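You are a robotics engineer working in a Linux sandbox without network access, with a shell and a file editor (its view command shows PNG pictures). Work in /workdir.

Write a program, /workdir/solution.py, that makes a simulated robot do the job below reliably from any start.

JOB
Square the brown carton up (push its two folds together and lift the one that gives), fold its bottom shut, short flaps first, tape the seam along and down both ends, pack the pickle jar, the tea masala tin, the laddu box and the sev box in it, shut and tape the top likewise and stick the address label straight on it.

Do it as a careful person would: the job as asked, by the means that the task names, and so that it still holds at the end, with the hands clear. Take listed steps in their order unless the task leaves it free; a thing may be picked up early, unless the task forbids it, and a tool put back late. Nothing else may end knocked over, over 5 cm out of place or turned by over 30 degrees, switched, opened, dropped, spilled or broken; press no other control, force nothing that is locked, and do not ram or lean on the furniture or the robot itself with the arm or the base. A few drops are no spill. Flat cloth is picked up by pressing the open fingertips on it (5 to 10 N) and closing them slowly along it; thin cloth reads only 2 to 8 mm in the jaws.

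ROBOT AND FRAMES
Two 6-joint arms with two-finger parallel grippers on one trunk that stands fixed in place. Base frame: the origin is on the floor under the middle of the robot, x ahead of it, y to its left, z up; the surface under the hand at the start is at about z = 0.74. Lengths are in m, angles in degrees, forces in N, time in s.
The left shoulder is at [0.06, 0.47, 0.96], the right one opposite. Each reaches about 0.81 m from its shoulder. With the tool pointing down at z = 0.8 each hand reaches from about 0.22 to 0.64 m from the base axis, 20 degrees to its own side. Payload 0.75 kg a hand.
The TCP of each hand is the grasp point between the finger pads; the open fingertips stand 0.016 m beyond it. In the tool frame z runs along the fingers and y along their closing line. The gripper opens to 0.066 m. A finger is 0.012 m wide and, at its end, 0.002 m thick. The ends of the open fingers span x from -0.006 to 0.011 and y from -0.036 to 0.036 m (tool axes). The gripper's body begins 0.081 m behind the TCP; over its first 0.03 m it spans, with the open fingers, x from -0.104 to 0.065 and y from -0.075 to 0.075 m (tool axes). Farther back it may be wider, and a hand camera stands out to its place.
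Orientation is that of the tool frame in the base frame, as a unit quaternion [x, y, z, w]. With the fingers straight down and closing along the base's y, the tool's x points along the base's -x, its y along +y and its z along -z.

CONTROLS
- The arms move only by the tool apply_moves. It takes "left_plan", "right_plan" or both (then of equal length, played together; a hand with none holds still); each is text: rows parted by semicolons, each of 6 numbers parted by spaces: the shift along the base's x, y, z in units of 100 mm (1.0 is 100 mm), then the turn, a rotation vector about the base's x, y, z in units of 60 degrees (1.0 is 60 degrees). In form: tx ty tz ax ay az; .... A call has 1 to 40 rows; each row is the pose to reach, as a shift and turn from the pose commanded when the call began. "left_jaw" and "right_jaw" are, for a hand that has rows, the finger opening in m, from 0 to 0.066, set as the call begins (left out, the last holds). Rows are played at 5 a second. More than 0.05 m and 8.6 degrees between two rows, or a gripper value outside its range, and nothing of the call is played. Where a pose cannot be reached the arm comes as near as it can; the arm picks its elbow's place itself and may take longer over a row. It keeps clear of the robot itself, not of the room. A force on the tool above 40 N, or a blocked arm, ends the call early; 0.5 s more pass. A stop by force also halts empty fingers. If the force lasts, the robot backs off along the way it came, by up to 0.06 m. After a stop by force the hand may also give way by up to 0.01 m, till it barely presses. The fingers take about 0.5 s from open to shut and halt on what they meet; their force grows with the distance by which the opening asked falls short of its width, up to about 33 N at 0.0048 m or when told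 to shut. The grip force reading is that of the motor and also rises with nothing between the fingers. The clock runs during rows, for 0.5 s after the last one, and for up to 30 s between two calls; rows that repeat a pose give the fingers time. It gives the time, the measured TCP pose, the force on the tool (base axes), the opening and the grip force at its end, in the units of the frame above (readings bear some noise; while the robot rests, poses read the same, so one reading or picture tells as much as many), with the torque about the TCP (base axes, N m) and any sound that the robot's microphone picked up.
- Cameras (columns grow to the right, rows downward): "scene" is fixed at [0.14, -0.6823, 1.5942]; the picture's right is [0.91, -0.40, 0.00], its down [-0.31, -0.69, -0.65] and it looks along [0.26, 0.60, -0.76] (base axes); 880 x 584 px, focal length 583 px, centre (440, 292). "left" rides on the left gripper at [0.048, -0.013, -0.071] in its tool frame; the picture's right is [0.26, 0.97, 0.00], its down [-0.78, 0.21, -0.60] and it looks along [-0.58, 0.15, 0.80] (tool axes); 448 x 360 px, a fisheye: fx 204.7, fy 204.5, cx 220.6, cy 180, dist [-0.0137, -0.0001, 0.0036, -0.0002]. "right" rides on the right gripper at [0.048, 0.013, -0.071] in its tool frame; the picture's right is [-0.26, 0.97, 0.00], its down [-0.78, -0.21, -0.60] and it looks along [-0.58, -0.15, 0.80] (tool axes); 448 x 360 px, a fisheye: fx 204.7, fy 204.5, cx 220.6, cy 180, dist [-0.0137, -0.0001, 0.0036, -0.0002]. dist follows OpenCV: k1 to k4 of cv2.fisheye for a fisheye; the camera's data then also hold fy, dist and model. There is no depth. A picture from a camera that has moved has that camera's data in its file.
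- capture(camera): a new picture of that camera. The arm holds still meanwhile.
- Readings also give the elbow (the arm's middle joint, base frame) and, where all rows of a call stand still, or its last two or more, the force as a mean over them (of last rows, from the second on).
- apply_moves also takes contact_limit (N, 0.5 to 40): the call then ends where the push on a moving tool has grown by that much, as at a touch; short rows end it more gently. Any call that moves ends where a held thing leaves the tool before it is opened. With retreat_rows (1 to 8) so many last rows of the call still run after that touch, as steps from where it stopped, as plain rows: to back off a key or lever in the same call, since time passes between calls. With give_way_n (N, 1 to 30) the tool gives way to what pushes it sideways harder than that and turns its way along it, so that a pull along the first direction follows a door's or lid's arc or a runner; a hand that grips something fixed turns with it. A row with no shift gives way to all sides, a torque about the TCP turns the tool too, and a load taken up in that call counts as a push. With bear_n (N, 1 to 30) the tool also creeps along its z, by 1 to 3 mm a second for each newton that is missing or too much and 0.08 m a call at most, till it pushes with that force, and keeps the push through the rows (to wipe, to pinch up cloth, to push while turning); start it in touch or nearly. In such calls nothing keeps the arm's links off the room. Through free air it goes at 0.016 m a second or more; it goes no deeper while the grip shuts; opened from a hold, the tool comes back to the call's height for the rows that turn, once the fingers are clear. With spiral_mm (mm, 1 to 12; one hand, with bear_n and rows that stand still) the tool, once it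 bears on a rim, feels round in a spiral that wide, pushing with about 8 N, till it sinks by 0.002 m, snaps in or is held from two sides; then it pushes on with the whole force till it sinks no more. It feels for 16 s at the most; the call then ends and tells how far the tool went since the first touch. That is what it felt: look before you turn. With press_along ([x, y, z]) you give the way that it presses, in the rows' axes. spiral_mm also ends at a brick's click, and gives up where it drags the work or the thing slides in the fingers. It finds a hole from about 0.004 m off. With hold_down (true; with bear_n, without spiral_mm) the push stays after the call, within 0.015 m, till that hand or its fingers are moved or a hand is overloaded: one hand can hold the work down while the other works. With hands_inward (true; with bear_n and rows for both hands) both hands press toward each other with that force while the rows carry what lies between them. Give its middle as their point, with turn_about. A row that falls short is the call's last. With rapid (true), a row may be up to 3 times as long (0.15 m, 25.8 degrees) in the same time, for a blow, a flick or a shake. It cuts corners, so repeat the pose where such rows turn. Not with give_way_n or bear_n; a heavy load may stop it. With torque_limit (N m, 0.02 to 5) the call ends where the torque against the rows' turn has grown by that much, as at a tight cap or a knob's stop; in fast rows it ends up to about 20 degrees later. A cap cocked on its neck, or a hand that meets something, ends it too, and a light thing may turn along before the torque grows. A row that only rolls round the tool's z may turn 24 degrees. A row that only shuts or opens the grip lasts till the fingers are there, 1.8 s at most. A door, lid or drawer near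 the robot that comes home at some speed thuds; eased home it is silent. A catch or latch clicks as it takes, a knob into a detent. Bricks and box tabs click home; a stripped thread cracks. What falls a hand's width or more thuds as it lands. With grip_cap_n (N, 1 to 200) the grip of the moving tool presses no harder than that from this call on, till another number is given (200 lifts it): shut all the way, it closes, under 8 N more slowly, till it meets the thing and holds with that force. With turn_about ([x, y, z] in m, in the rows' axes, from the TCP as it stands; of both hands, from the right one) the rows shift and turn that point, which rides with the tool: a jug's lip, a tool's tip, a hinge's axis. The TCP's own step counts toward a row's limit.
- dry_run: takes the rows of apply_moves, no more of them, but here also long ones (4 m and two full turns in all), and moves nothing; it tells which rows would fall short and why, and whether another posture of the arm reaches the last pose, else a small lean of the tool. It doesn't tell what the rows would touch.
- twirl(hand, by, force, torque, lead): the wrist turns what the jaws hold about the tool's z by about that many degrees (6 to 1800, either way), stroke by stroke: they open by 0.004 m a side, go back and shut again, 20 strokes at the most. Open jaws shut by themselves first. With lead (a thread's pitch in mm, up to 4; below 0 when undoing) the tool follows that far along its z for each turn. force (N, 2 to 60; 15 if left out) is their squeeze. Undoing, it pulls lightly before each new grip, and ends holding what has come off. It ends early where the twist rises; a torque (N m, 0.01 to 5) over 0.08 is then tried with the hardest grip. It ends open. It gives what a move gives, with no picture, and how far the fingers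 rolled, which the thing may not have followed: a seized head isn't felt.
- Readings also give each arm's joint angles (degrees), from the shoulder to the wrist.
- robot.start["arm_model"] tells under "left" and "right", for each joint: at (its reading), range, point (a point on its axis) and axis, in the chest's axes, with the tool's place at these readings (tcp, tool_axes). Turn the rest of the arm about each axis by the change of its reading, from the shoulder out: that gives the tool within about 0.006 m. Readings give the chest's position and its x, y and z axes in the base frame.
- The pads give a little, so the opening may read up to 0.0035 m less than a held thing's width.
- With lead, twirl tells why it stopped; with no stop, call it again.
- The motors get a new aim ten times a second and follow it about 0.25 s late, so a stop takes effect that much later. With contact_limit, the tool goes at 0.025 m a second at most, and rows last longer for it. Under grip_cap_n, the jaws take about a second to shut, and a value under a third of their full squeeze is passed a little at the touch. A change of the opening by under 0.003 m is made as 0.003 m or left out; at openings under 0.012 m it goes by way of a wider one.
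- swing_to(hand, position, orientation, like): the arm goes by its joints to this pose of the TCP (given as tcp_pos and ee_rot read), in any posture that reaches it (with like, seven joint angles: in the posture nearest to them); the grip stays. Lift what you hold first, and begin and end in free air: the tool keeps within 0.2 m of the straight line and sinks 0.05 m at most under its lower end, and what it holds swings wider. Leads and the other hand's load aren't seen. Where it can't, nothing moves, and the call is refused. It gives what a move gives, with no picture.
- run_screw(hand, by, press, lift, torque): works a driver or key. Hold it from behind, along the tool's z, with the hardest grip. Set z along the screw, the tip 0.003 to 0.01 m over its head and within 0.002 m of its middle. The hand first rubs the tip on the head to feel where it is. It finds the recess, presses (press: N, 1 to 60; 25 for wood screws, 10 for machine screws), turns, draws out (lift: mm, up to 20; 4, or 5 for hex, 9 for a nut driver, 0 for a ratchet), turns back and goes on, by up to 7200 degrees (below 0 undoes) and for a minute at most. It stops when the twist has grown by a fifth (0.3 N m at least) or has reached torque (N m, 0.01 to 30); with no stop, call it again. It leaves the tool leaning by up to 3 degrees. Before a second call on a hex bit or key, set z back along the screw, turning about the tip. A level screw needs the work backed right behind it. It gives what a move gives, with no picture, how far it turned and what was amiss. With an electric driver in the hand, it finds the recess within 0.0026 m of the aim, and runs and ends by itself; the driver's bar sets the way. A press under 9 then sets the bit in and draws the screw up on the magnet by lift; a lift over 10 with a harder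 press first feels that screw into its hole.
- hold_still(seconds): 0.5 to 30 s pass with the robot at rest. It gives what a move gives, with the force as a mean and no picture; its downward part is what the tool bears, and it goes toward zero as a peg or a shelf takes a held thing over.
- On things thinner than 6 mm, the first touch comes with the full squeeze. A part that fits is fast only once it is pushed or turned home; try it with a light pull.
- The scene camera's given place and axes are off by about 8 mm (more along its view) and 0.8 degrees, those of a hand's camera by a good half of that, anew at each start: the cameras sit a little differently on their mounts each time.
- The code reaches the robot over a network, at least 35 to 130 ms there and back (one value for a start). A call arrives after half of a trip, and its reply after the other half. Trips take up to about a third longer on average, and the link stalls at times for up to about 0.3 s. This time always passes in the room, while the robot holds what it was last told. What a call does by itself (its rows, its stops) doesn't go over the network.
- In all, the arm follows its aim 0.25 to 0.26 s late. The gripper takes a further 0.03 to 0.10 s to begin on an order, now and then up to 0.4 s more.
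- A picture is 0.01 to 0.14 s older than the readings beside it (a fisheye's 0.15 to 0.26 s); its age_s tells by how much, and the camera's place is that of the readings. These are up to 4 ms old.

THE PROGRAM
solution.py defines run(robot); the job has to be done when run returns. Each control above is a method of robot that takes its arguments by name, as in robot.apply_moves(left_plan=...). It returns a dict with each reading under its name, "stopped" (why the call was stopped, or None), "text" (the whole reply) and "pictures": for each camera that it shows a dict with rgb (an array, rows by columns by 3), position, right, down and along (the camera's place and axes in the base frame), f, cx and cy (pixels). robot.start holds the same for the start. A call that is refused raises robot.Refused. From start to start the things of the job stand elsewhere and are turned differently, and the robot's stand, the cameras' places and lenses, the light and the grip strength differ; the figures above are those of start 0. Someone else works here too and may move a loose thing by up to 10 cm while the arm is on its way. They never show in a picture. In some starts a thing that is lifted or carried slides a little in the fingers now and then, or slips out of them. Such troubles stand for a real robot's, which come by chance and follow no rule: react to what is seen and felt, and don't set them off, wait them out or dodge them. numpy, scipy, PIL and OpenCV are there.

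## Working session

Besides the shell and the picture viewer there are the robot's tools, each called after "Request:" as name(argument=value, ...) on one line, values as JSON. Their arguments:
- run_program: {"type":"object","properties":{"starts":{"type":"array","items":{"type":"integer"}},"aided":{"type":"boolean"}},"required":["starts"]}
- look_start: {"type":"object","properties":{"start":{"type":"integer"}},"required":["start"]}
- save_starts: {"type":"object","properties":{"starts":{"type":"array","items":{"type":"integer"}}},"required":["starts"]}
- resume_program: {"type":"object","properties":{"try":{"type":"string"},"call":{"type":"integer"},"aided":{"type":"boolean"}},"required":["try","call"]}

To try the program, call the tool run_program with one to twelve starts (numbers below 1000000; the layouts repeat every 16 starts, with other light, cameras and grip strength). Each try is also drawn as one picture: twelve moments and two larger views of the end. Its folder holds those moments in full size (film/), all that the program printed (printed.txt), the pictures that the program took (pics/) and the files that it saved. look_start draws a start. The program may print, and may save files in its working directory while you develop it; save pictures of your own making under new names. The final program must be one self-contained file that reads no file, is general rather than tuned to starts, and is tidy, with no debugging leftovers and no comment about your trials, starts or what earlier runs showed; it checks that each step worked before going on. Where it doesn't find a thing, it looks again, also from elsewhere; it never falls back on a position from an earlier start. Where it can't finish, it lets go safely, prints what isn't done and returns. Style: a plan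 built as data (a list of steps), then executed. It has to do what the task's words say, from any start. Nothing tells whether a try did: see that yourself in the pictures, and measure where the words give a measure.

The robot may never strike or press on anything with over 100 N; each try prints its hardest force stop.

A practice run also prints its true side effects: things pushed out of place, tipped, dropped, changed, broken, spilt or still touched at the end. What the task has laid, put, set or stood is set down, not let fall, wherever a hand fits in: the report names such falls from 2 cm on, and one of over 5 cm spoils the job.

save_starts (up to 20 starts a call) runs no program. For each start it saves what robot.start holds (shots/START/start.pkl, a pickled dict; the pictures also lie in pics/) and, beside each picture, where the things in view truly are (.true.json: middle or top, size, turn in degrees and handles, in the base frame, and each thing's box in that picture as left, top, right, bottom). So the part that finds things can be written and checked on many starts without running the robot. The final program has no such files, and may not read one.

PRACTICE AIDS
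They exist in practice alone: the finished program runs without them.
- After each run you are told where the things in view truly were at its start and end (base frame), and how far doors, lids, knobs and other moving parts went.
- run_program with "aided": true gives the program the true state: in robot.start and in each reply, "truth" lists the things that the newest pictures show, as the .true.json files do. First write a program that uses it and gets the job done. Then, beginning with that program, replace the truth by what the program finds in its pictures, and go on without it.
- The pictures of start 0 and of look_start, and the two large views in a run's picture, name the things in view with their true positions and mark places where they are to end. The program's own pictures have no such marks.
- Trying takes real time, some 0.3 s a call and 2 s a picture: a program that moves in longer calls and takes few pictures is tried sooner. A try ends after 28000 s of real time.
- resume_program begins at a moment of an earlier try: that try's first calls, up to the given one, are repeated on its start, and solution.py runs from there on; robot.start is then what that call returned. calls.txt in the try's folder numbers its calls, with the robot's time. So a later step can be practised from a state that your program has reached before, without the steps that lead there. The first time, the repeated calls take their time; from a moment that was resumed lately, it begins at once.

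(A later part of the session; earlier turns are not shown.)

View /workdir/tmp/a.png

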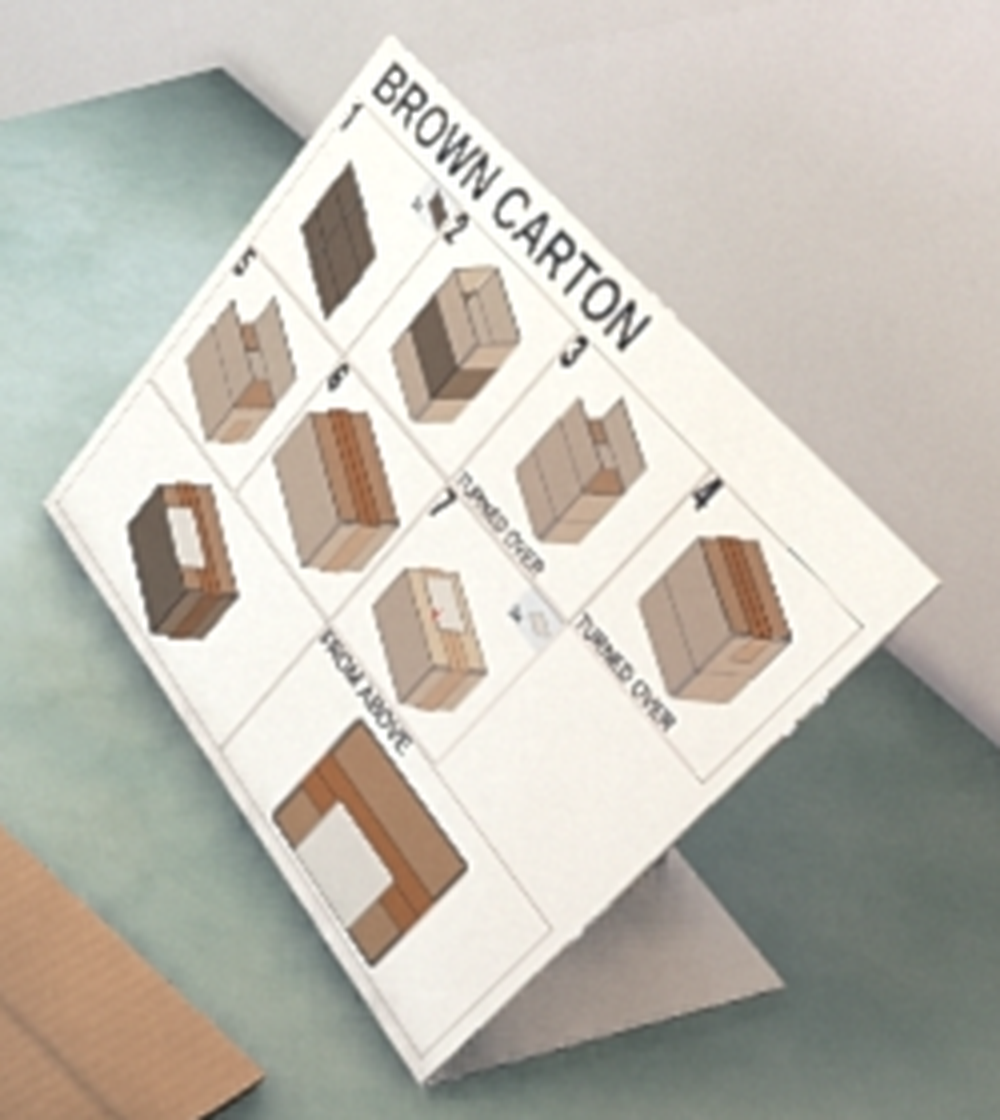

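View /workdir/tmp/b.png

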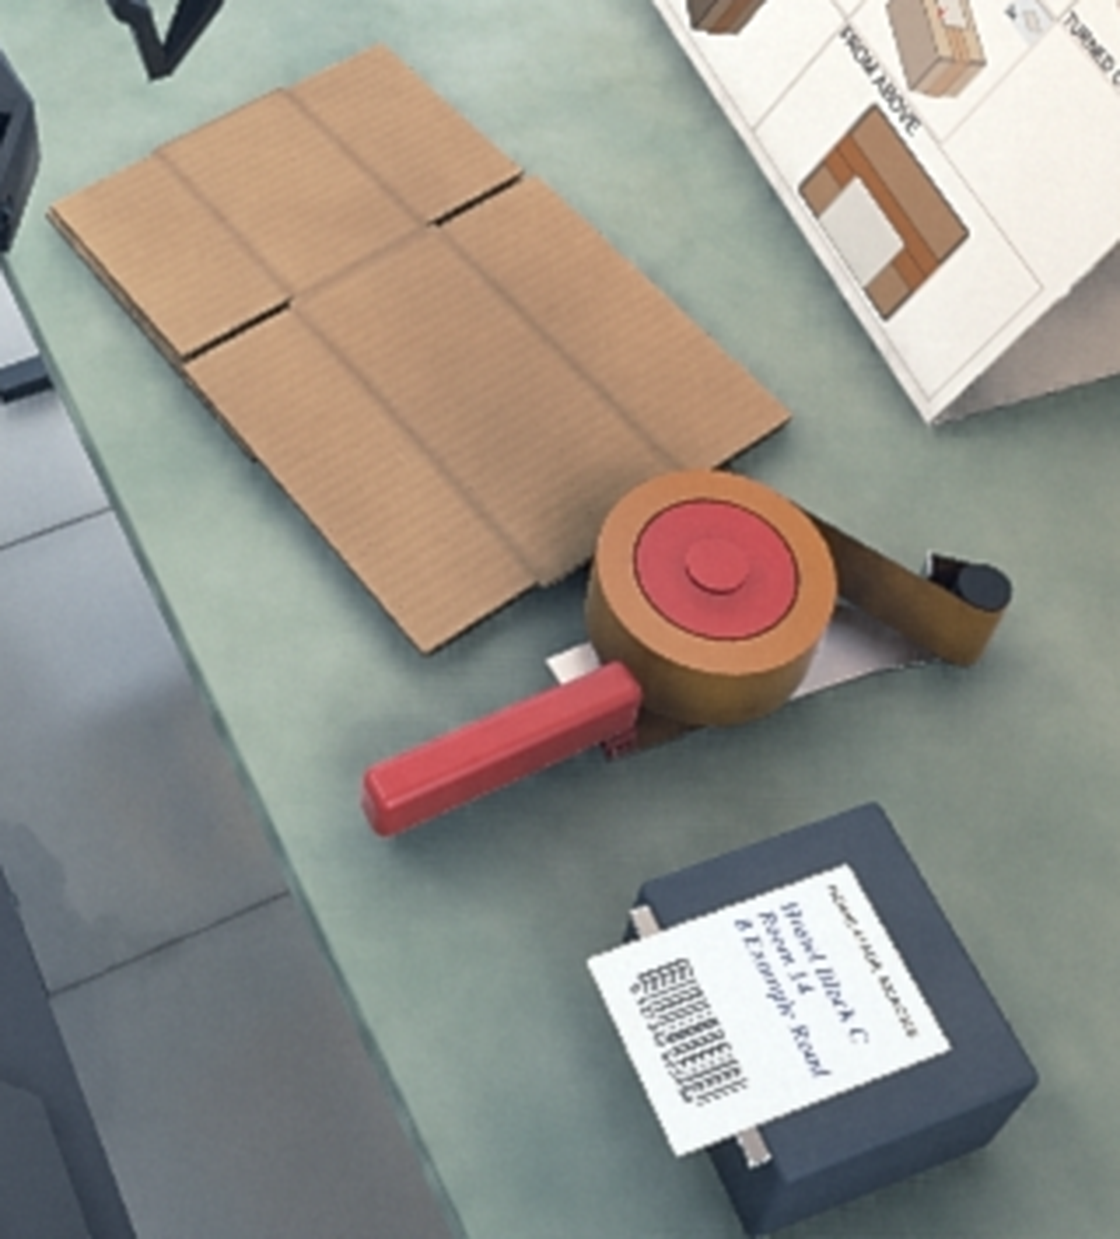

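View /workdir/tmp/c.png

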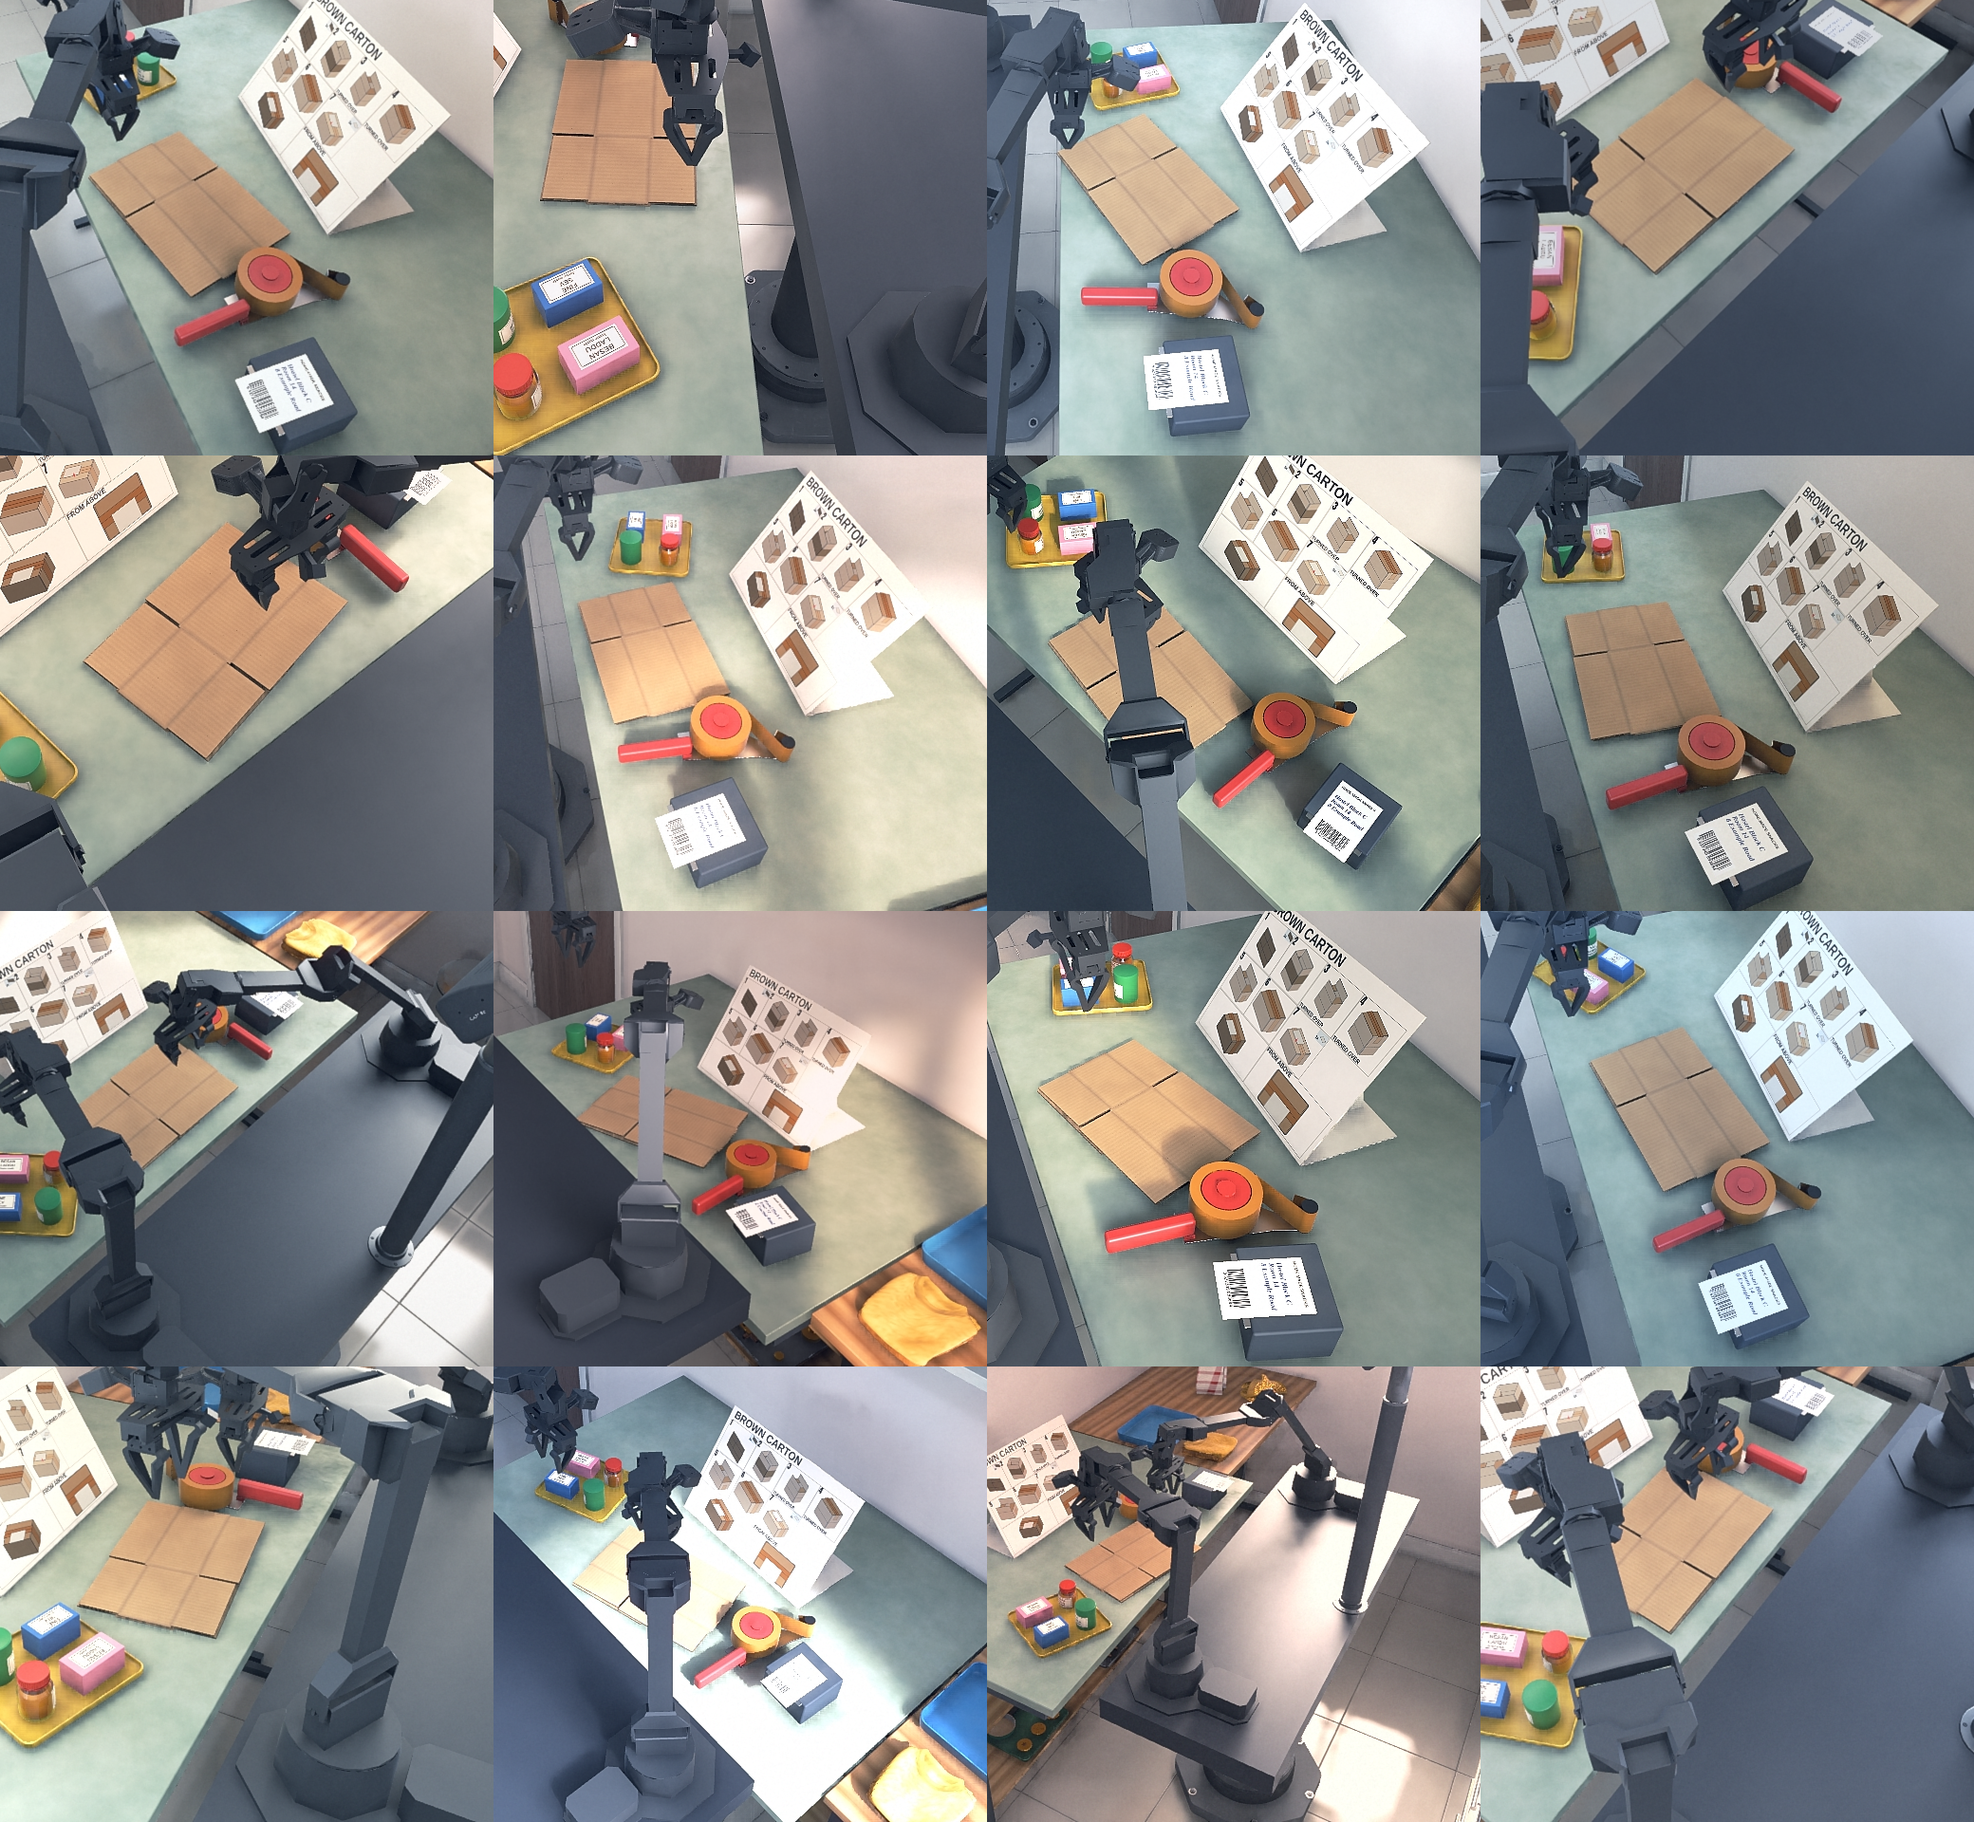

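```bash
cd /workdir; cat > tmp/tab.py <<'E'
import json,pickle,numpy as np
np.set_printoptions(precision=3,suppress=True,linewidth=200)
for i in range(16):
    T={}
    for c in ['scene','left','right']:
        for t in json.load(open(f'shots/{i}/pics/000_{c}.true.json'))['things']: T[t['name']]=t
    d=pickle.load(open(f'shots/{i}/start.pkl','rb'))
    s=d['pictures']['scene']
    print(i,'cam',s['position'],s['f'],s['rgb'].shape,'L',d['left_tcp_pos'],'R',d['right_tcp_pos'], 'chest', d['chest position'])
    for n in ['brown carton inside','brown carton left wall','brown carton back wall','address label','yellow tray','pickle jar','tea masala tin','laddu box','sev box']:
        t=T.get(n)
        if t: print('   ',n,t.get('centre',t.get('top')),t.get('size',''),t.get('yaw',''),t.get('pivot',''),t.get('axis',''),t.get('now',''))
    if i==0: print(list(T))
    allnames=globals().setdefault('alln',set()); allnames|=set(T)
print(allnames)
E
python3 tmp/tab.py
```

```text
0 cam [ 0.14  -0.682  1.594] 583.4 (584, 880, 3) L [0.3709, 0.1937, 0.9928] R [0.3482, -0.0605, 0.9942] chest [0.0002, -0.0001, 0.9599]
    brown carton inside [0.425, -0.029, 0.813] [0.198, 0.128] -79.0   
    brown carton left wall [0.46, 0.013, 0.748]   [0.473, -0.055, 0.749] [-0.98, -0.19, 0.0] 2.0
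    brown carton back wall [0.493, -0.158, 0.751]   [0.513, -0.261, 0.749] [-0.98, -0.19, 0.0] 178.0
    address label [0.427, -0.499, 0.815] [0.076, 0.114, 0.0] -95.0   
    yellow tray [0.51, 0.334, 0.746] [0.2, 0.22, 0.012] -79.0   
    pickle jar [0.554, 0.392, 0.78] [0.052, 0.052, 0.072] -71.0   
    tea masala tin [0.573, 0.298, 0.779] [0.056, 0.056, 0.07] -85.0   
    laddu box [0.453, 0.372, 0.764] [0.05, 0.085, 0.04] -76.0   
    sev box [0.472, 0.278, 0.766] [0.045, 0.08, 0.045] -76.0   
['pickle jar', 'brown carton inside', 'tea masala tin', 'laddu box', 'sev box', 'address label', 'brown carton left bottom flap', 'brown carton front bottom flap', 'brown carton back bottom flap', 'brown carton left wall', 'brown carton right bottom flap', 'brown carton back wall', 'yellow tray', 'brown carton left top flap', 'brown carton front top flap', 'brown carton back top flap']
1 cam [0.386 0.791 1.468] 668.9 (584, 880, 3) L [0.342, 0.3045, 1.0338] R [0.353, -0.0204, 0.9642] chest [0.0001, 0.0001, 0.96]
    brown carton inside [0.384, 0.051, 0.813] [0.198, 0.128] -91.0   
    brown carton left wall [0.427, 0.085, 0.748]   [0.426, 0.015, 0.749] [-1.0, 0.02, 0.0] 2.0
    brown carton back wall [0.424, -0.09, 0.751]   [0.422, -0.194, 0.749] [-1.0, 0.02, 0.0] 178.0
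    address label [0.382, -0.46, 0.815] [0.076, 0.114, 0.0] -82.0   
    yellow tray [0.505, 0.395, 0.746] [0.2, 0.22, 0.012] -62.0   
    pickle jar [0.53, 0.464, 0.78] [0.052, 0.052, 0.072] -54.0   
    tea masala tin [0.576, 0.379, 0.779] [0.056, 0.056, 0.07] -68.0   
    laddu box [0.44, 0.415, 0.764] [0.05, 0.085, 0.04] -59.0   
    sev box [0.486, 0.33, 0.766] [0.045, 0.08, 0.045] -59.0   
2 cam [ 0.348 -0.584  1.557] 523.1 (584, 880, 3) L [0.3645, 0.4198, 1.057] R [0.2867, 0.0395, 0.9635] chest [-0.0001, 0.0, 0.96]
    brown carton inside [0.356, 0.133, 0.813] [0.198, 0.128] -62.0   
    brown carton left wall [0.377, 0.184, 0.748]   [0.41, 0.122, 0.749] [-0.88, -0.47, 0.0] 2.0
    brown carton back wall [0.459, 0.029, 0.751]   [0.508, -0.063, 0.749] [-0.88, -0.47, 0.0] 178.0
    address label [0.44, -0.348, 0.815] [0.076, 0.114, 0.0] -90.0   
    yellow tray [0.42, 0.439, 0.746] [0.2, 0.22, 0.012] 102.0   
    pickle jar [0.377, 0.381, 0.78] [0.052, 0.052, 0.072] 110.0   
    tea masala tin [0.356, 0.474, 0.779] [0.056, 0.056, 0.07] 96.0   
    laddu box [0.477, 0.402, 0.764] [0.05, 0.085, 0.04] 105.0   
    sev box [0.457, 0.496, 0.766] [0.045, 0.08, 0.045] 105.0   
3 cam [0.031 0.389 1.613] 642.3 (584, 880, 3) L [0.3408, 0.2421, 1.0373] R [0.3386, -0.1039, 1.0429] chest [-0.0, -0.0, 0.9599]
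    brown carton inside [0.382, -0.01, 0.813] [0.198, 0.128] -90.0   
    brown carton left wall [0.424, 0.025, 0.748]   [0.425, -0.045, 0.749] [-1.0, 0.0, 0.0] 2.0
    brown carton back wall [0.425, -0.15, 0.751]   [0.425, -0.255, 0.749] [-1.0, 0.0, 0.0] 178.0
    address label [0.393, -0.495, 0.815] [0.076, 0.114, 0.0] -90.0   
    yellow tray [0.441, 0.268, 0.746] [0.2, 0.22, 0.012] 45.0   
    pickle jar [0.368, 0.274, 0.78] [0.052, 0.052, 0.072] 53.0   
    tea masala tin [0.436, 0.341, 0.779] [0.056, 0.056, 0.07] 39.0   
    laddu box [0.44, 0.2, 0.764] [0.05, 0.085, 0.04] 48.0   
    sev box [0.509, 0.268, 0.766] [0.045, 0.08, 0.045] 48.0   
4 cam [-0.003  0.456  1.69 ] 774.8 (584, 880, 3) L [0.3907, 0.4236, 1.0016] R [0.289, 0.0136, 0.9643] chest [0.0, 0.0001, 0.9602]
    brown carton inside [0.326, 0.069, 0.813] [0.198, 0.128] -79.0   
    brown carton left wall [0.361, 0.111, 0.748]   [0.374, 0.042, 0.749] [-0.98, -0.18, 0.0] 2.0
    brown carton back wall [0.393, -0.061, 0.751]   [0.412, -0.164, 0.749] [-0.98, -0.18, 0.0] 178.0
    address label [0.387, -0.401, 0.815] [0.076, 0.114, 0.0] -85.0   
    yellow tray [0.408, 0.423, 0.746] [0.2, 0.22, 0.012] -172.0   
    pickle jar [0.462, 0.375, 0.78] [0.052, 0.052, 0.072] -164.0   
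    tea masala tin [0.367, 0.362, 0.779] [0.056, 0.056, 0.07] -178.0   
    laddu box [0.449, 0.477, 0.764] [0.05, 0.085, 0.04] -169.0   
    sev box [0.354, 0.464, 0.766] [0.045, 0.08, 0.045] -169.0   
5 cam [ 0.242 -0.689  1.547] 521.8 (584, 880, 3) L [0.3455, 0.2359, 1.0435] R [0.2872, -0.0414, 1.0589] chest [0.0002, -0.0001, 0.9601]
    brown carton inside [0.364, 0.035, 0.813] [0.198, 0.128] -87.0   
    brown carton left wall [0.404, 0.072, 0.748]   [0.408, 0.002, 0.749] [-1.0, -0.05, 0.0] 2.0
    brown carton back wall [0.414, -0.102, 0.751]   [0.419, -0.207, 0.749] [-1.0, -0.05, 0.0] 178.0
    address label [0.383, -0.459, 0.815] [0.076, 0.114, 0.0] -84.0   
    yellow tray [0.505, 0.294, 0.746] [0.2, 0.22, 0.012] 160.0   
    pickle jar [0.531, 0.226, 0.78] [0.052, 0.052, 0.072] 168.0   
    tea masala tin [0.441, 0.259, 0.779] [0.056, 0.056, 0.07] 154.0   
    laddu box [0.567, 0.322, 0.764] [0.05, 0.085, 0.04] 163.0   
    sev box [0.477, 0.356, 0.766] [0.045, 0.08, 0.045] 163.0   
6 cam [-0.08  -0.553  1.986] 802.3 (584, 880, 3) L [0.3731, 0.2781, 1.0174] R [0.3524, -0.0347, 1.0167] chest [-0.0, 0.0002, 0.96]
    brown carton inside [0.417, 0.058, 0.813] [0.198, 0.128] -99.0   
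    brown carton left wall [0.464, 0.087, 0.748]   [0.454, 0.018, 0.749] [-0.99, 0.15, 0.0] 2.0
    brown carton back wall [0.438, -0.086, 0.751]   [0.422, -0.19, 0.749] [-0.99, 0.15, 0.0] 178.0
    address label [0.452, -0.46, 0.815] [0.076, 0.114, 0.0] -85.0   
    pickle jar [0.489, 0.381, 0.78] [0.052, 0.052, 0.072] 59.0   
    tea masala tin [0.549, 0.456, 0.779] [0.056, 0.056, 0.07] 45.0   
    laddu box [0.57, 0.317, 0.764] [0.05, 0.085, 0.04] 54.0   
    sev box [0.629, 0.392, 0.766] [0.045, 0.08, 0.045] 54.0   
7 cam [ 0.165 -0.731  1.487] 558.2 (584, 880, 3) L [0.36, 0.346, 1.0116] R [0.2833, -0.0622, 1.045] chest [0.0001, -0.0, 0.96]
    brown carton inside [0.384, 0.044, 0.813] [0.198, 0.128] -96.0   
    brown carton left wall [0.429, 0.075, 0.748]   [0.422, 0.005, 0.749] [-1.0, 0.1, 0.0] 2.0
    brown carton back wall [0.412, -0.099, 0.751]   [0.402, -0.204, 0.749] [-1.0, 0.1, 0.0] 178.0
    address label [0.412, -0.458, 0.815] [0.076, 0.114, 0.0] -86.0   
    yellow tray [0.419, 0.372, 0.746] [0.2, 0.22, 0.012] 166.0   
    pickle jar [0.452, 0.307, 0.78] [0.052, 0.052, 0.072] 174.0   
    tea masala tin [0.359, 0.331, 0.779] [0.056, 0.056, 0.07] 160.0   
    laddu box [0.477, 0.407, 0.764] [0.05, 0.085, 0.04] 169.0   
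    sev box [0.384, 0.431, 0.766] [0.045, 0.08, 0.045] 169.0   
8 cam [-0.339  0.829  2.211] 802.3 (584, 880, 3) L [0.4106, 0.3565, 1.0344] R [0.3538, 0.0008, 0.9641] chest [0.0001, -0.0001, 0.9601]
    brown carton inside [0.382, 0.09, 0.813] [0.198, 0.128] -90.0   
    brown carton left wall [0.424, 0.125, 0.748]   [0.424, 0.055, 0.749] [-1.0, 0.0, 0.0] 2.0
    brown carton back wall [0.425, -0.05, 0.751]   [0.425, -0.155, 0.749] [-1.0, 0.0, 0.0] 178.0
    address label [0.393, -0.395, 0.815] [0.076, 0.114, 0.0] -90.0   
    yellow tray [0.438, 0.399, 0.746] [0.2, 0.22, 0.012] 132.0   
    pickle jar [0.429, 0.327, 0.78] [0.052, 0.052, 0.072] 140.0   
    tea masala tin [0.365, 0.398, 0.779] [0.056, 0.056, 0.07] 126.0   
    laddu box [0.506, 0.395, 0.764] [0.05, 0.085, 0.04] 135.0   
    sev box [0.442, 0.467, 0.766] [0.045, 0.08, 0.045] 135.0   
9 cam [-0.448 -1.209  1.827] 802.3 (584, 880, 3) L [0.3517, 0.2877, 1.0647] R [0.3478, -0.0628, 0.9662] chest [0.0, 0.0001, 0.96]
    brown carton inside [0.338, 0.03, 0.813] [0.198, 0.128] -65.0   
    brown carton left wall [0.361, 0.08, 0.748]   [0.391, 0.017, 0.749] [-0.9, -0.43, 0.0] 2.0
    brown carton back wall [0.436, -0.078, 0.751]   [0.481, -0.173, 0.749] [-0.9, -0.43, 0.0] 178.0
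    address label [0.332, -0.454, 0.815] [0.076, 0.114, 0.0] -100.0   
    pickle jar [0.431, 0.287, 0.78] [0.052, 0.052, 0.072] 123.0   
    tea masala tin [0.391, 0.375, 0.779] [0.056, 0.056, 0.07] 109.0   
    laddu box [0.525, 0.331, 0.764] [0.05, 0.085, 0.04] 118.0   
    sev box [0.484, 0.418, 0.766] [0.045, 0.08, 0.045] 118.0   
10 cam [ 0.135 -0.839  1.498] 627.6 (584, 880, 3) L [0.3736, 0.1872, 0.99] R [0.3171, -0.1581, 1.0349] chest [-0.0001, -0.0, 0.96]
    brown carton inside [0.35, -0.086, 0.813] [0.198, 0.128] -72.0   
    brown carton left wall [0.38, -0.04, 0.748]   [0.401, -0.106, 0.749] [-0.95, -0.31, 0.0] 2.0
    brown carton back wall [0.434, -0.206, 0.751]   [0.467, -0.306, 0.749] [-0.95, -0.31, 0.0] 178.0
    address label [0.412, -0.55, 0.815] [0.076, 0.114, 0.0] -108.0   
    yellow tray [0.467, 0.276, 0.746] [0.2, 0.22, 0.012] -105.0   
    pickle jar [0.533, 0.308, 0.78] [0.052, 0.052, 0.072] -97.0   
    tea masala tin [0.508, 0.215, 0.779] [0.056, 0.056, 0.07] -111.0   
    laddu box [0.433, 0.335, 0.764] [0.05, 0.085, 0.04] -102.0   
    sev box [0.408, 0.242, 0.766] [0.045, 0.08, 0.045] -102.0   
11 cam [ 0.188 -0.692  1.648] 556.5 (584, 880, 3) L [0.3242, 0.1421, 1.0378] R [0.2716, -0.1002, 1.0817] chest [-0.0001, -0.0001, 0.9601]
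    brown carton inside [0.42, -0.076, 0.813] [0.198, 0.128] -82.0   
    brown carton left wall [0.457, -0.035, 0.748]   [0.467, -0.104, 0.749] [-0.99, -0.14, 0.0] 2.0
    brown carton back wall [0.482, -0.208, 0.751]   [0.497, -0.312, 0.749] [-0.99, -0.14, 0.0] 178.0
    address label [0.421, -0.551, 0.815] [0.076, 0.114, 0.0] -90.0   
    yellow tray [0.406, 0.29, 0.746] [0.2, 0.22, 0.012] 30.0   
    pickle jar [0.337, 0.314, 0.78] [0.052, 0.052, 0.072] 38.0   
    tea masala tin [0.421, 0.362, 0.779] [0.056, 0.056, 0.07] 24.0   
    laddu box [0.388, 0.225, 0.764] [0.05, 0.085, 0.04] 33.0   
    sev box [0.472, 0.272, 0.766] [0.045, 0.08, 0.045] 33.0   
12 cam [0.002 1.063 1.528] 802.3 (584, 880, 3) L [0.3483, 0.299, 1.0634] R [0.3532, 0.0119, 0.964] chest [-0.0001, -0.0, 0.9599]
    brown carton inside [0.39, 0.121, 0.813] [0.198, 0.128] -83.0   
    brown carton left wall [0.428, 0.161, 0.748]   [0.436, 0.091, 0.749] [-0.99, -0.11, 0.0] 2.0
    brown carton back wall [0.448, -0.013, 0.751]   [0.459, -0.117, 0.749] [-0.99, -0.11, 0.0] 178.0
    address label [0.38, -0.349, 0.815] [0.076, 0.114, 0.0] -88.0   
    pickle jar [0.468, 0.466, 0.78] [0.052, 0.052, 0.072] -11.0   
    tea masala tin [0.559, 0.435, 0.779] [0.056, 0.056, 0.07] -25.0   
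    laddu box [0.434, 0.369, 0.764] [0.05, 0.085, 0.04] -16.0   
    sev box [0.525, 0.337, 0.766] [0.045, 0.08, 0.045] -16.0   
13 cam [-0.367 -0.951  2.174] 802.3 (584, 880, 3) L [0.2627, 0.1246, 1.0799] R [0.3303, -0.127, 0.9983] chest [0.0, 0.0, 0.9602]
    brown carton inside [0.329, -0.025, 0.813] [0.198, 0.128] -75.0   
    brown carton left wall [0.361, 0.02, 0.748]   [0.379, -0.048, 0.749] [-0.97, -0.26, 0.0] 2.0
    brown carton back wall [0.406, -0.15, 0.751]   [0.433, -0.251, 0.749] [-0.97, -0.26, 0.0] 178.0
    address label [0.402, -0.495, 0.815] [0.076, 0.114, 0.0] -94.0   
    pickle jar [0.524, 0.267, 0.78] [0.052, 0.052, 0.072] -152.0   
    tea masala tin [0.434, 0.234, 0.779] [0.056, 0.056, 0.07] -166.0   
    laddu box [0.489, 0.364, 0.764] [0.05, 0.085, 0.04] -157.0   
    sev box [0.399, 0.331, 0.766] [0.045, 0.08, 0.045] -157.0   
14 cam [-0.472  1.573  2.108] 802.3 (584, 880, 3) L [0.3641, 0.3062, 1.0528] R [0.3527, -0.0229, 0.964] chest [-0.0, -0.0001, 0.96]
    brown carton inside [0.411, 0.086, 0.813] [0.198, 0.128] -104.0   
    brown carton left wall [0.46, 0.11, 0.748]   [0.443, 0.042, 0.749] [-0.97, 0.24, 0.0] 2.0
    brown carton back wall [0.418, -0.06, 0.751]   [0.393, -0.162, 0.749] [-0.97, 0.24, 0.0] 178.0
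    address label [0.374, -0.402, 0.815] [0.076, 0.114, 0.0] -93.0   
    yellow tray [0.462, 0.357, 0.746] [0.2, 0.22, 0.012] 154.0   
    pickle jar [0.48, 0.287, 0.78] [0.052, 0.052, 0.072] 162.0   
    tea masala tin [0.394, 0.33, 0.779] [0.056, 0.056, 0.07] 148.0   
    laddu box [0.526, 0.379, 0.764] [0.05, 0.085, 0.04] 157.0   
    sev box [0.44, 0.422, 0.766] [0.045, 0.08, 0.045] 157.0   
15 cam [-0.094  0.671  1.887] 802.3 (584, 880, 3) L [0.3404, 0.2435, 1.0819] R [0.3479, -0.0613, 0.965] chest [0.0002, -0.0, 0.9601]
    brown carton inside [0.372, -0.007, 0.813] [0.198, 0.128] -90.0   
    brown carton left wall [0.414, 0.028, 0.748]   [0.415, -0.042, 0.749] [-1.0, -0.01, 0.0] 2.0
    brown carton back wall [0.415, -0.147, 0.751]   [0.416, -0.252, 0.749] [-1.0, -0.01, 0.0] 178.0
    address label [0.39, -0.503, 0.815] [0.076, 0.114, 0.0] -88.0   
    pickle jar [0.413, 0.255, 0.78] [0.052, 0.052, 0.072] 124.0   
    tea masala tin [0.37, 0.341, 0.779] [0.056, 0.056, 0.07] 110.0   
    laddu box [0.505, 0.3, 0.764] [0.05, 0.085, 0.04] 119.0   
    sev box [0.463, 0.387, 0.766] [0.045, 0.08, 0.045] 119.0   
{'brown carton back wall', 'brown carton left bottom flap', 'brown carton right wall', 'sev box', 'pickle jar', 'address label', 'yellow tray', 'red tape gun', 'brown carton right top flap', 'brown carton inside', 'laddu box', 'leaflet', 'brown carton', 'brown carton front bottom flap', 'brown carton left wall', 'brown carton left top flap', 'brown carton back top flap', 'brown carton back bottom flap', 'brown carton right bottom flap', 'brown carton front top flap', 'tea masala tin'}
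```

```bash
cd /workdir; cat > tmp/tab.py <<'E'
import json,pickle,numpy as np
for i in range(16):
    T={}
    for c in ['scene','left','right']:
        for t in json.load(open(f'shots/{i}/pics/000_{c}.true.json'))['things']: T[t['name']]=t
    for n in ['red tape gun','leaflet','brown carton','brown carton right wall','brown carton right top flap']:
        t=T.get(n)
        if t:
            t=dict(t); t.pop('box',0); print(i,t)
E
python3 tmp/tab.py; python3 -c "
from PIL import Image
W=Image.new('RGB',(1400,1400))
W.paste(Image.open('shots/12/pics/000_scene.png').crop((400,150,640,300)).resize((960,600),Image.LANCZOS),(0,0))
W.paste(Image.open('shots/10/pics/000_scene.png').crop((380,330,680,584)).resize((945,800),Image.LANCZOS),(0,600))
W.save('tmp/a.png')
"
```

```text
1 {'name': 'brown carton', 'centre': [0.427, 0.05, 0.742], 'size': [0.21, 0.096, 0.004], 'yaw': -91.0, 'tilt': 0, 'foot_top_z': [0.74, 0.743]}
2 {'name': 'brown carton', 'centre': [0.393, 0.153, 0.742], 'size': [0.21, 0.096, 0.004], 'yaw': -62.0, 'tilt': 0, 'foot_top_z': [0.74, 0.743]}
2 {'name': 'brown carton right wall', 'centre': [0.476, -0.002, 0.744], 'moves': 'turns', 'axis': [-0.88, -0.47, 0.0], 'pivot': [0.443, 0.06, 0.743], 'now': 2.0, 'shut_open': [90.0, 0.0]}
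3 {'name': 'brown carton', 'centre': [0.425, -0.01, 0.742], 'size': [0.21, 0.096, 0.004], 'yaw': -90.0, 'tilt': 0, 'foot_top_z': [0.74, 0.743]}
4 {'name': 'brown carton', 'centre': [0.367, 0.077, 0.742], 'size': [0.21, 0.096, 0.004], 'yaw': -79.0, 'tilt': 0, 'foot_top_z': [0.74, 0.743]}
5 {'name': 'brown carton right wall', 'centre': [0.416, -0.138, 0.744], 'moves': 'turns', 'axis': [-1.0, -0.05, 0.0], 'pivot': [0.412, -0.068, 0.743], 'now': 2.0, 'shut_open': [90.0, 0.0]}
6 {'name': 'brown carton right wall', 'centre': [0.433, -0.121, 0.744], 'moves': 'turns', 'axis': [-0.99, 0.15, 0.0], 'pivot': [0.443, -0.052, 0.743], 'now': 2.0, 'shut_open': [90.0, 0.0]}
6 {'name': 'brown carton right top flap', 'centre': [0.512, -0.133, 0.744], 'handles': [[0.539, -0.137, 0.744]], 'moves': 'turns', 'axis': [-0.15, -0.99, 0.03], 'pivot': [0.476, -0.128, 0.744], 'now': -0.0, 'shut_open': [90.0, 0.0]}
7 {'name': 'brown carton', 'centre': [0.426, 0.04, 0.742], 'size': [0.21, 0.096, 0.004], 'yaw': -96.0, 'tilt': 0, 'foot_top_z': [0.74, 0.743]}
7 {'name': 'brown carton right wall', 'centre': [0.409, -0.134, 0.744], 'moves': 'turns', 'axis': [-1.0, 0.1, 0.0], 'pivot': [0.416, -0.064, 0.743], 'now': 2.0, 'shut_open': [90.0, 0.0]}
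8 {'name': 'brown carton', 'centre': [0.424, 0.09, 0.742], 'size': [0.21, 0.096, 0.004], 'yaw': -90.0, 'tilt': 0, 'foot_top_z': [0.74, 0.743]}
9 {'name': 'brown carton', 'centre': [0.376, 0.048, 0.742], 'size': [0.21, 0.096, 0.004], 'yaw': -65.0, 'tilt': 0, 'foot_top_z': [0.74, 0.743]}
10 {'name': 'brown carton', 'centre': [0.39, -0.073, 0.742], 'size': [0.21, 0.096, 0.004], 'yaw': -72.0, 'tilt': 0, 'foot_top_z': [0.74, 0.743]}
11 {'name': 'brown carton', 'centre': [0.462, -0.07, 0.742], 'size': [0.21, 0.096, 0.004], 'yaw': -82.0, 'tilt': 0, 'foot_top_z': [0.74, 0.743]}
12 {'name': 'red tape gun', 'centre': [0.447, -0.187, 0.769], 'size': [0.307, 0.125, 0.058], 'yaw': 0.0, 'tilt': 0, 'foot_top_z': [0.74, 0.798], 'handles': [[0.353, -0.205, 0.769]]}
12 {'name': 'brown carton', 'centre': [0.432, 0.126, 0.742], 'size': [0.21, 0.096, 0.004], 'yaw': -83.0, 'tilt': 0, 'foot_top_z': [0.74, 0.743]}
13 {'name': 'red tape gun', 'centre': [0.417, -0.345, 0.769], 'size': [0.307, 0.125, 0.058], 'yaw': -4.0, 'tilt': 0, 'foot_top_z': [0.74, 0.798], 'handles': [[0.322, -0.356, 0.769]]}
13 {'name': 'leaflet', 'centre': [0.696, -0.137, 0.873], 'size': [0.42, 0.193, 0.265], 'yaw': -92.0, 'tilt': 0, 'foot_top_z': [0.74, 1.005]}
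14 {'name': 'brown carton', 'centre': [0.452, 0.076, 0.742], 'size': [0.21, 0.096, 0.004], 'yaw': -104.0, 'tilt': 0, 'foot_top_z': [0.74, 0.743]}
15 {'name': 'red tape gun', 'centre': [0.437, -0.324, 0.769], 'size': [0.307, 0.125, 0.058], 'yaw': 1.0, 'tilt': 0, 'foot_top_z': [0.74, 0.798], 'handles': [[0.344, -0.344, 0.769]]}
15 {'name': 'brown carton', 'centre': [0.414, -0.007, 0.742], 'size': [0.21, 0.096, 0.004], 'yaw': -90.0, 'tilt': 0, 'foot_top_z': [0.74, 0.743]}
```

View /workdir/tmp/a.png

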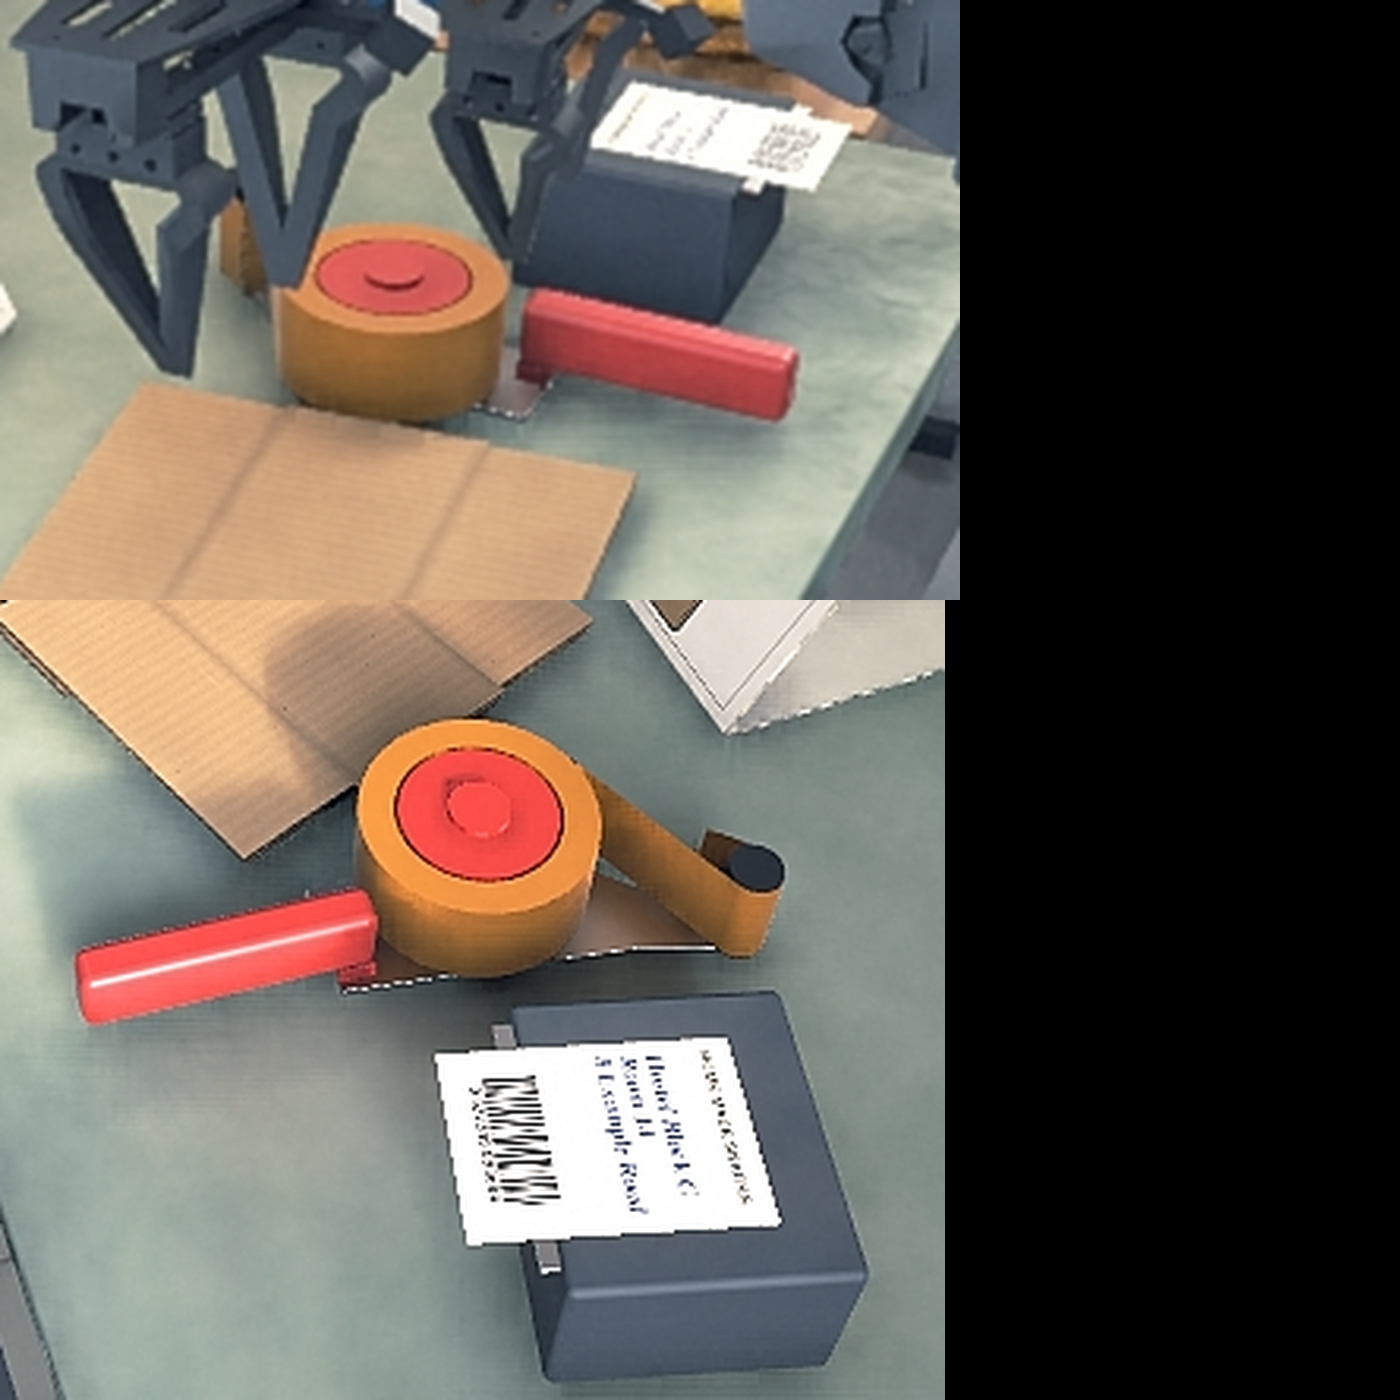

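```bash
cd /workdir
cat > solution.py <<'E'
import numpy as np, time, os
from scipy.spatial.transform import Rotation as Rot
def run(robot):
    print(os.getcwd(), os.listdir('.'))
    s=robot.start
    print(list(s.keys()))
    print([m for m in dir(robot) if not m.startswith('_')])
    t=time.time()
    rows=';'.join(f'{0.15*i/8*10*0.9} {-0.28*i/8*10} {-0.05*i/8*10} 0 0 0' for i in range(1,9))
    r=robot.apply_moves(right_plan=rows)
    print(time.time()-t, r['text'], list(r.keys()), list(r['pictures']))
    t=time.time()
    r=robot.capture(camera='right')
    print(time.time()-t, r['text'], list(r.keys()))
    for x in r.get('truth',[]): print(x)
    t=time.time()
    r=robot.dry_run(right_plan='3 0 0 0 0 0;5 0 0 0 0 0')
    print(time.time()-t, r['text'], list(r.keys()))
    t=time.time()
    r=robot.hold_still(seconds=10)
    print(time.time()-t, r['text'], list(r.keys()))
    r=robot.apply_moves(right_plan='0 0 -0.4 0 0 0;0 0 -0.8 0 0 0')
    r=robot.capture(camera='right')
    r=robot.capture(camera='scene')
E
```

```text
(no output)
```

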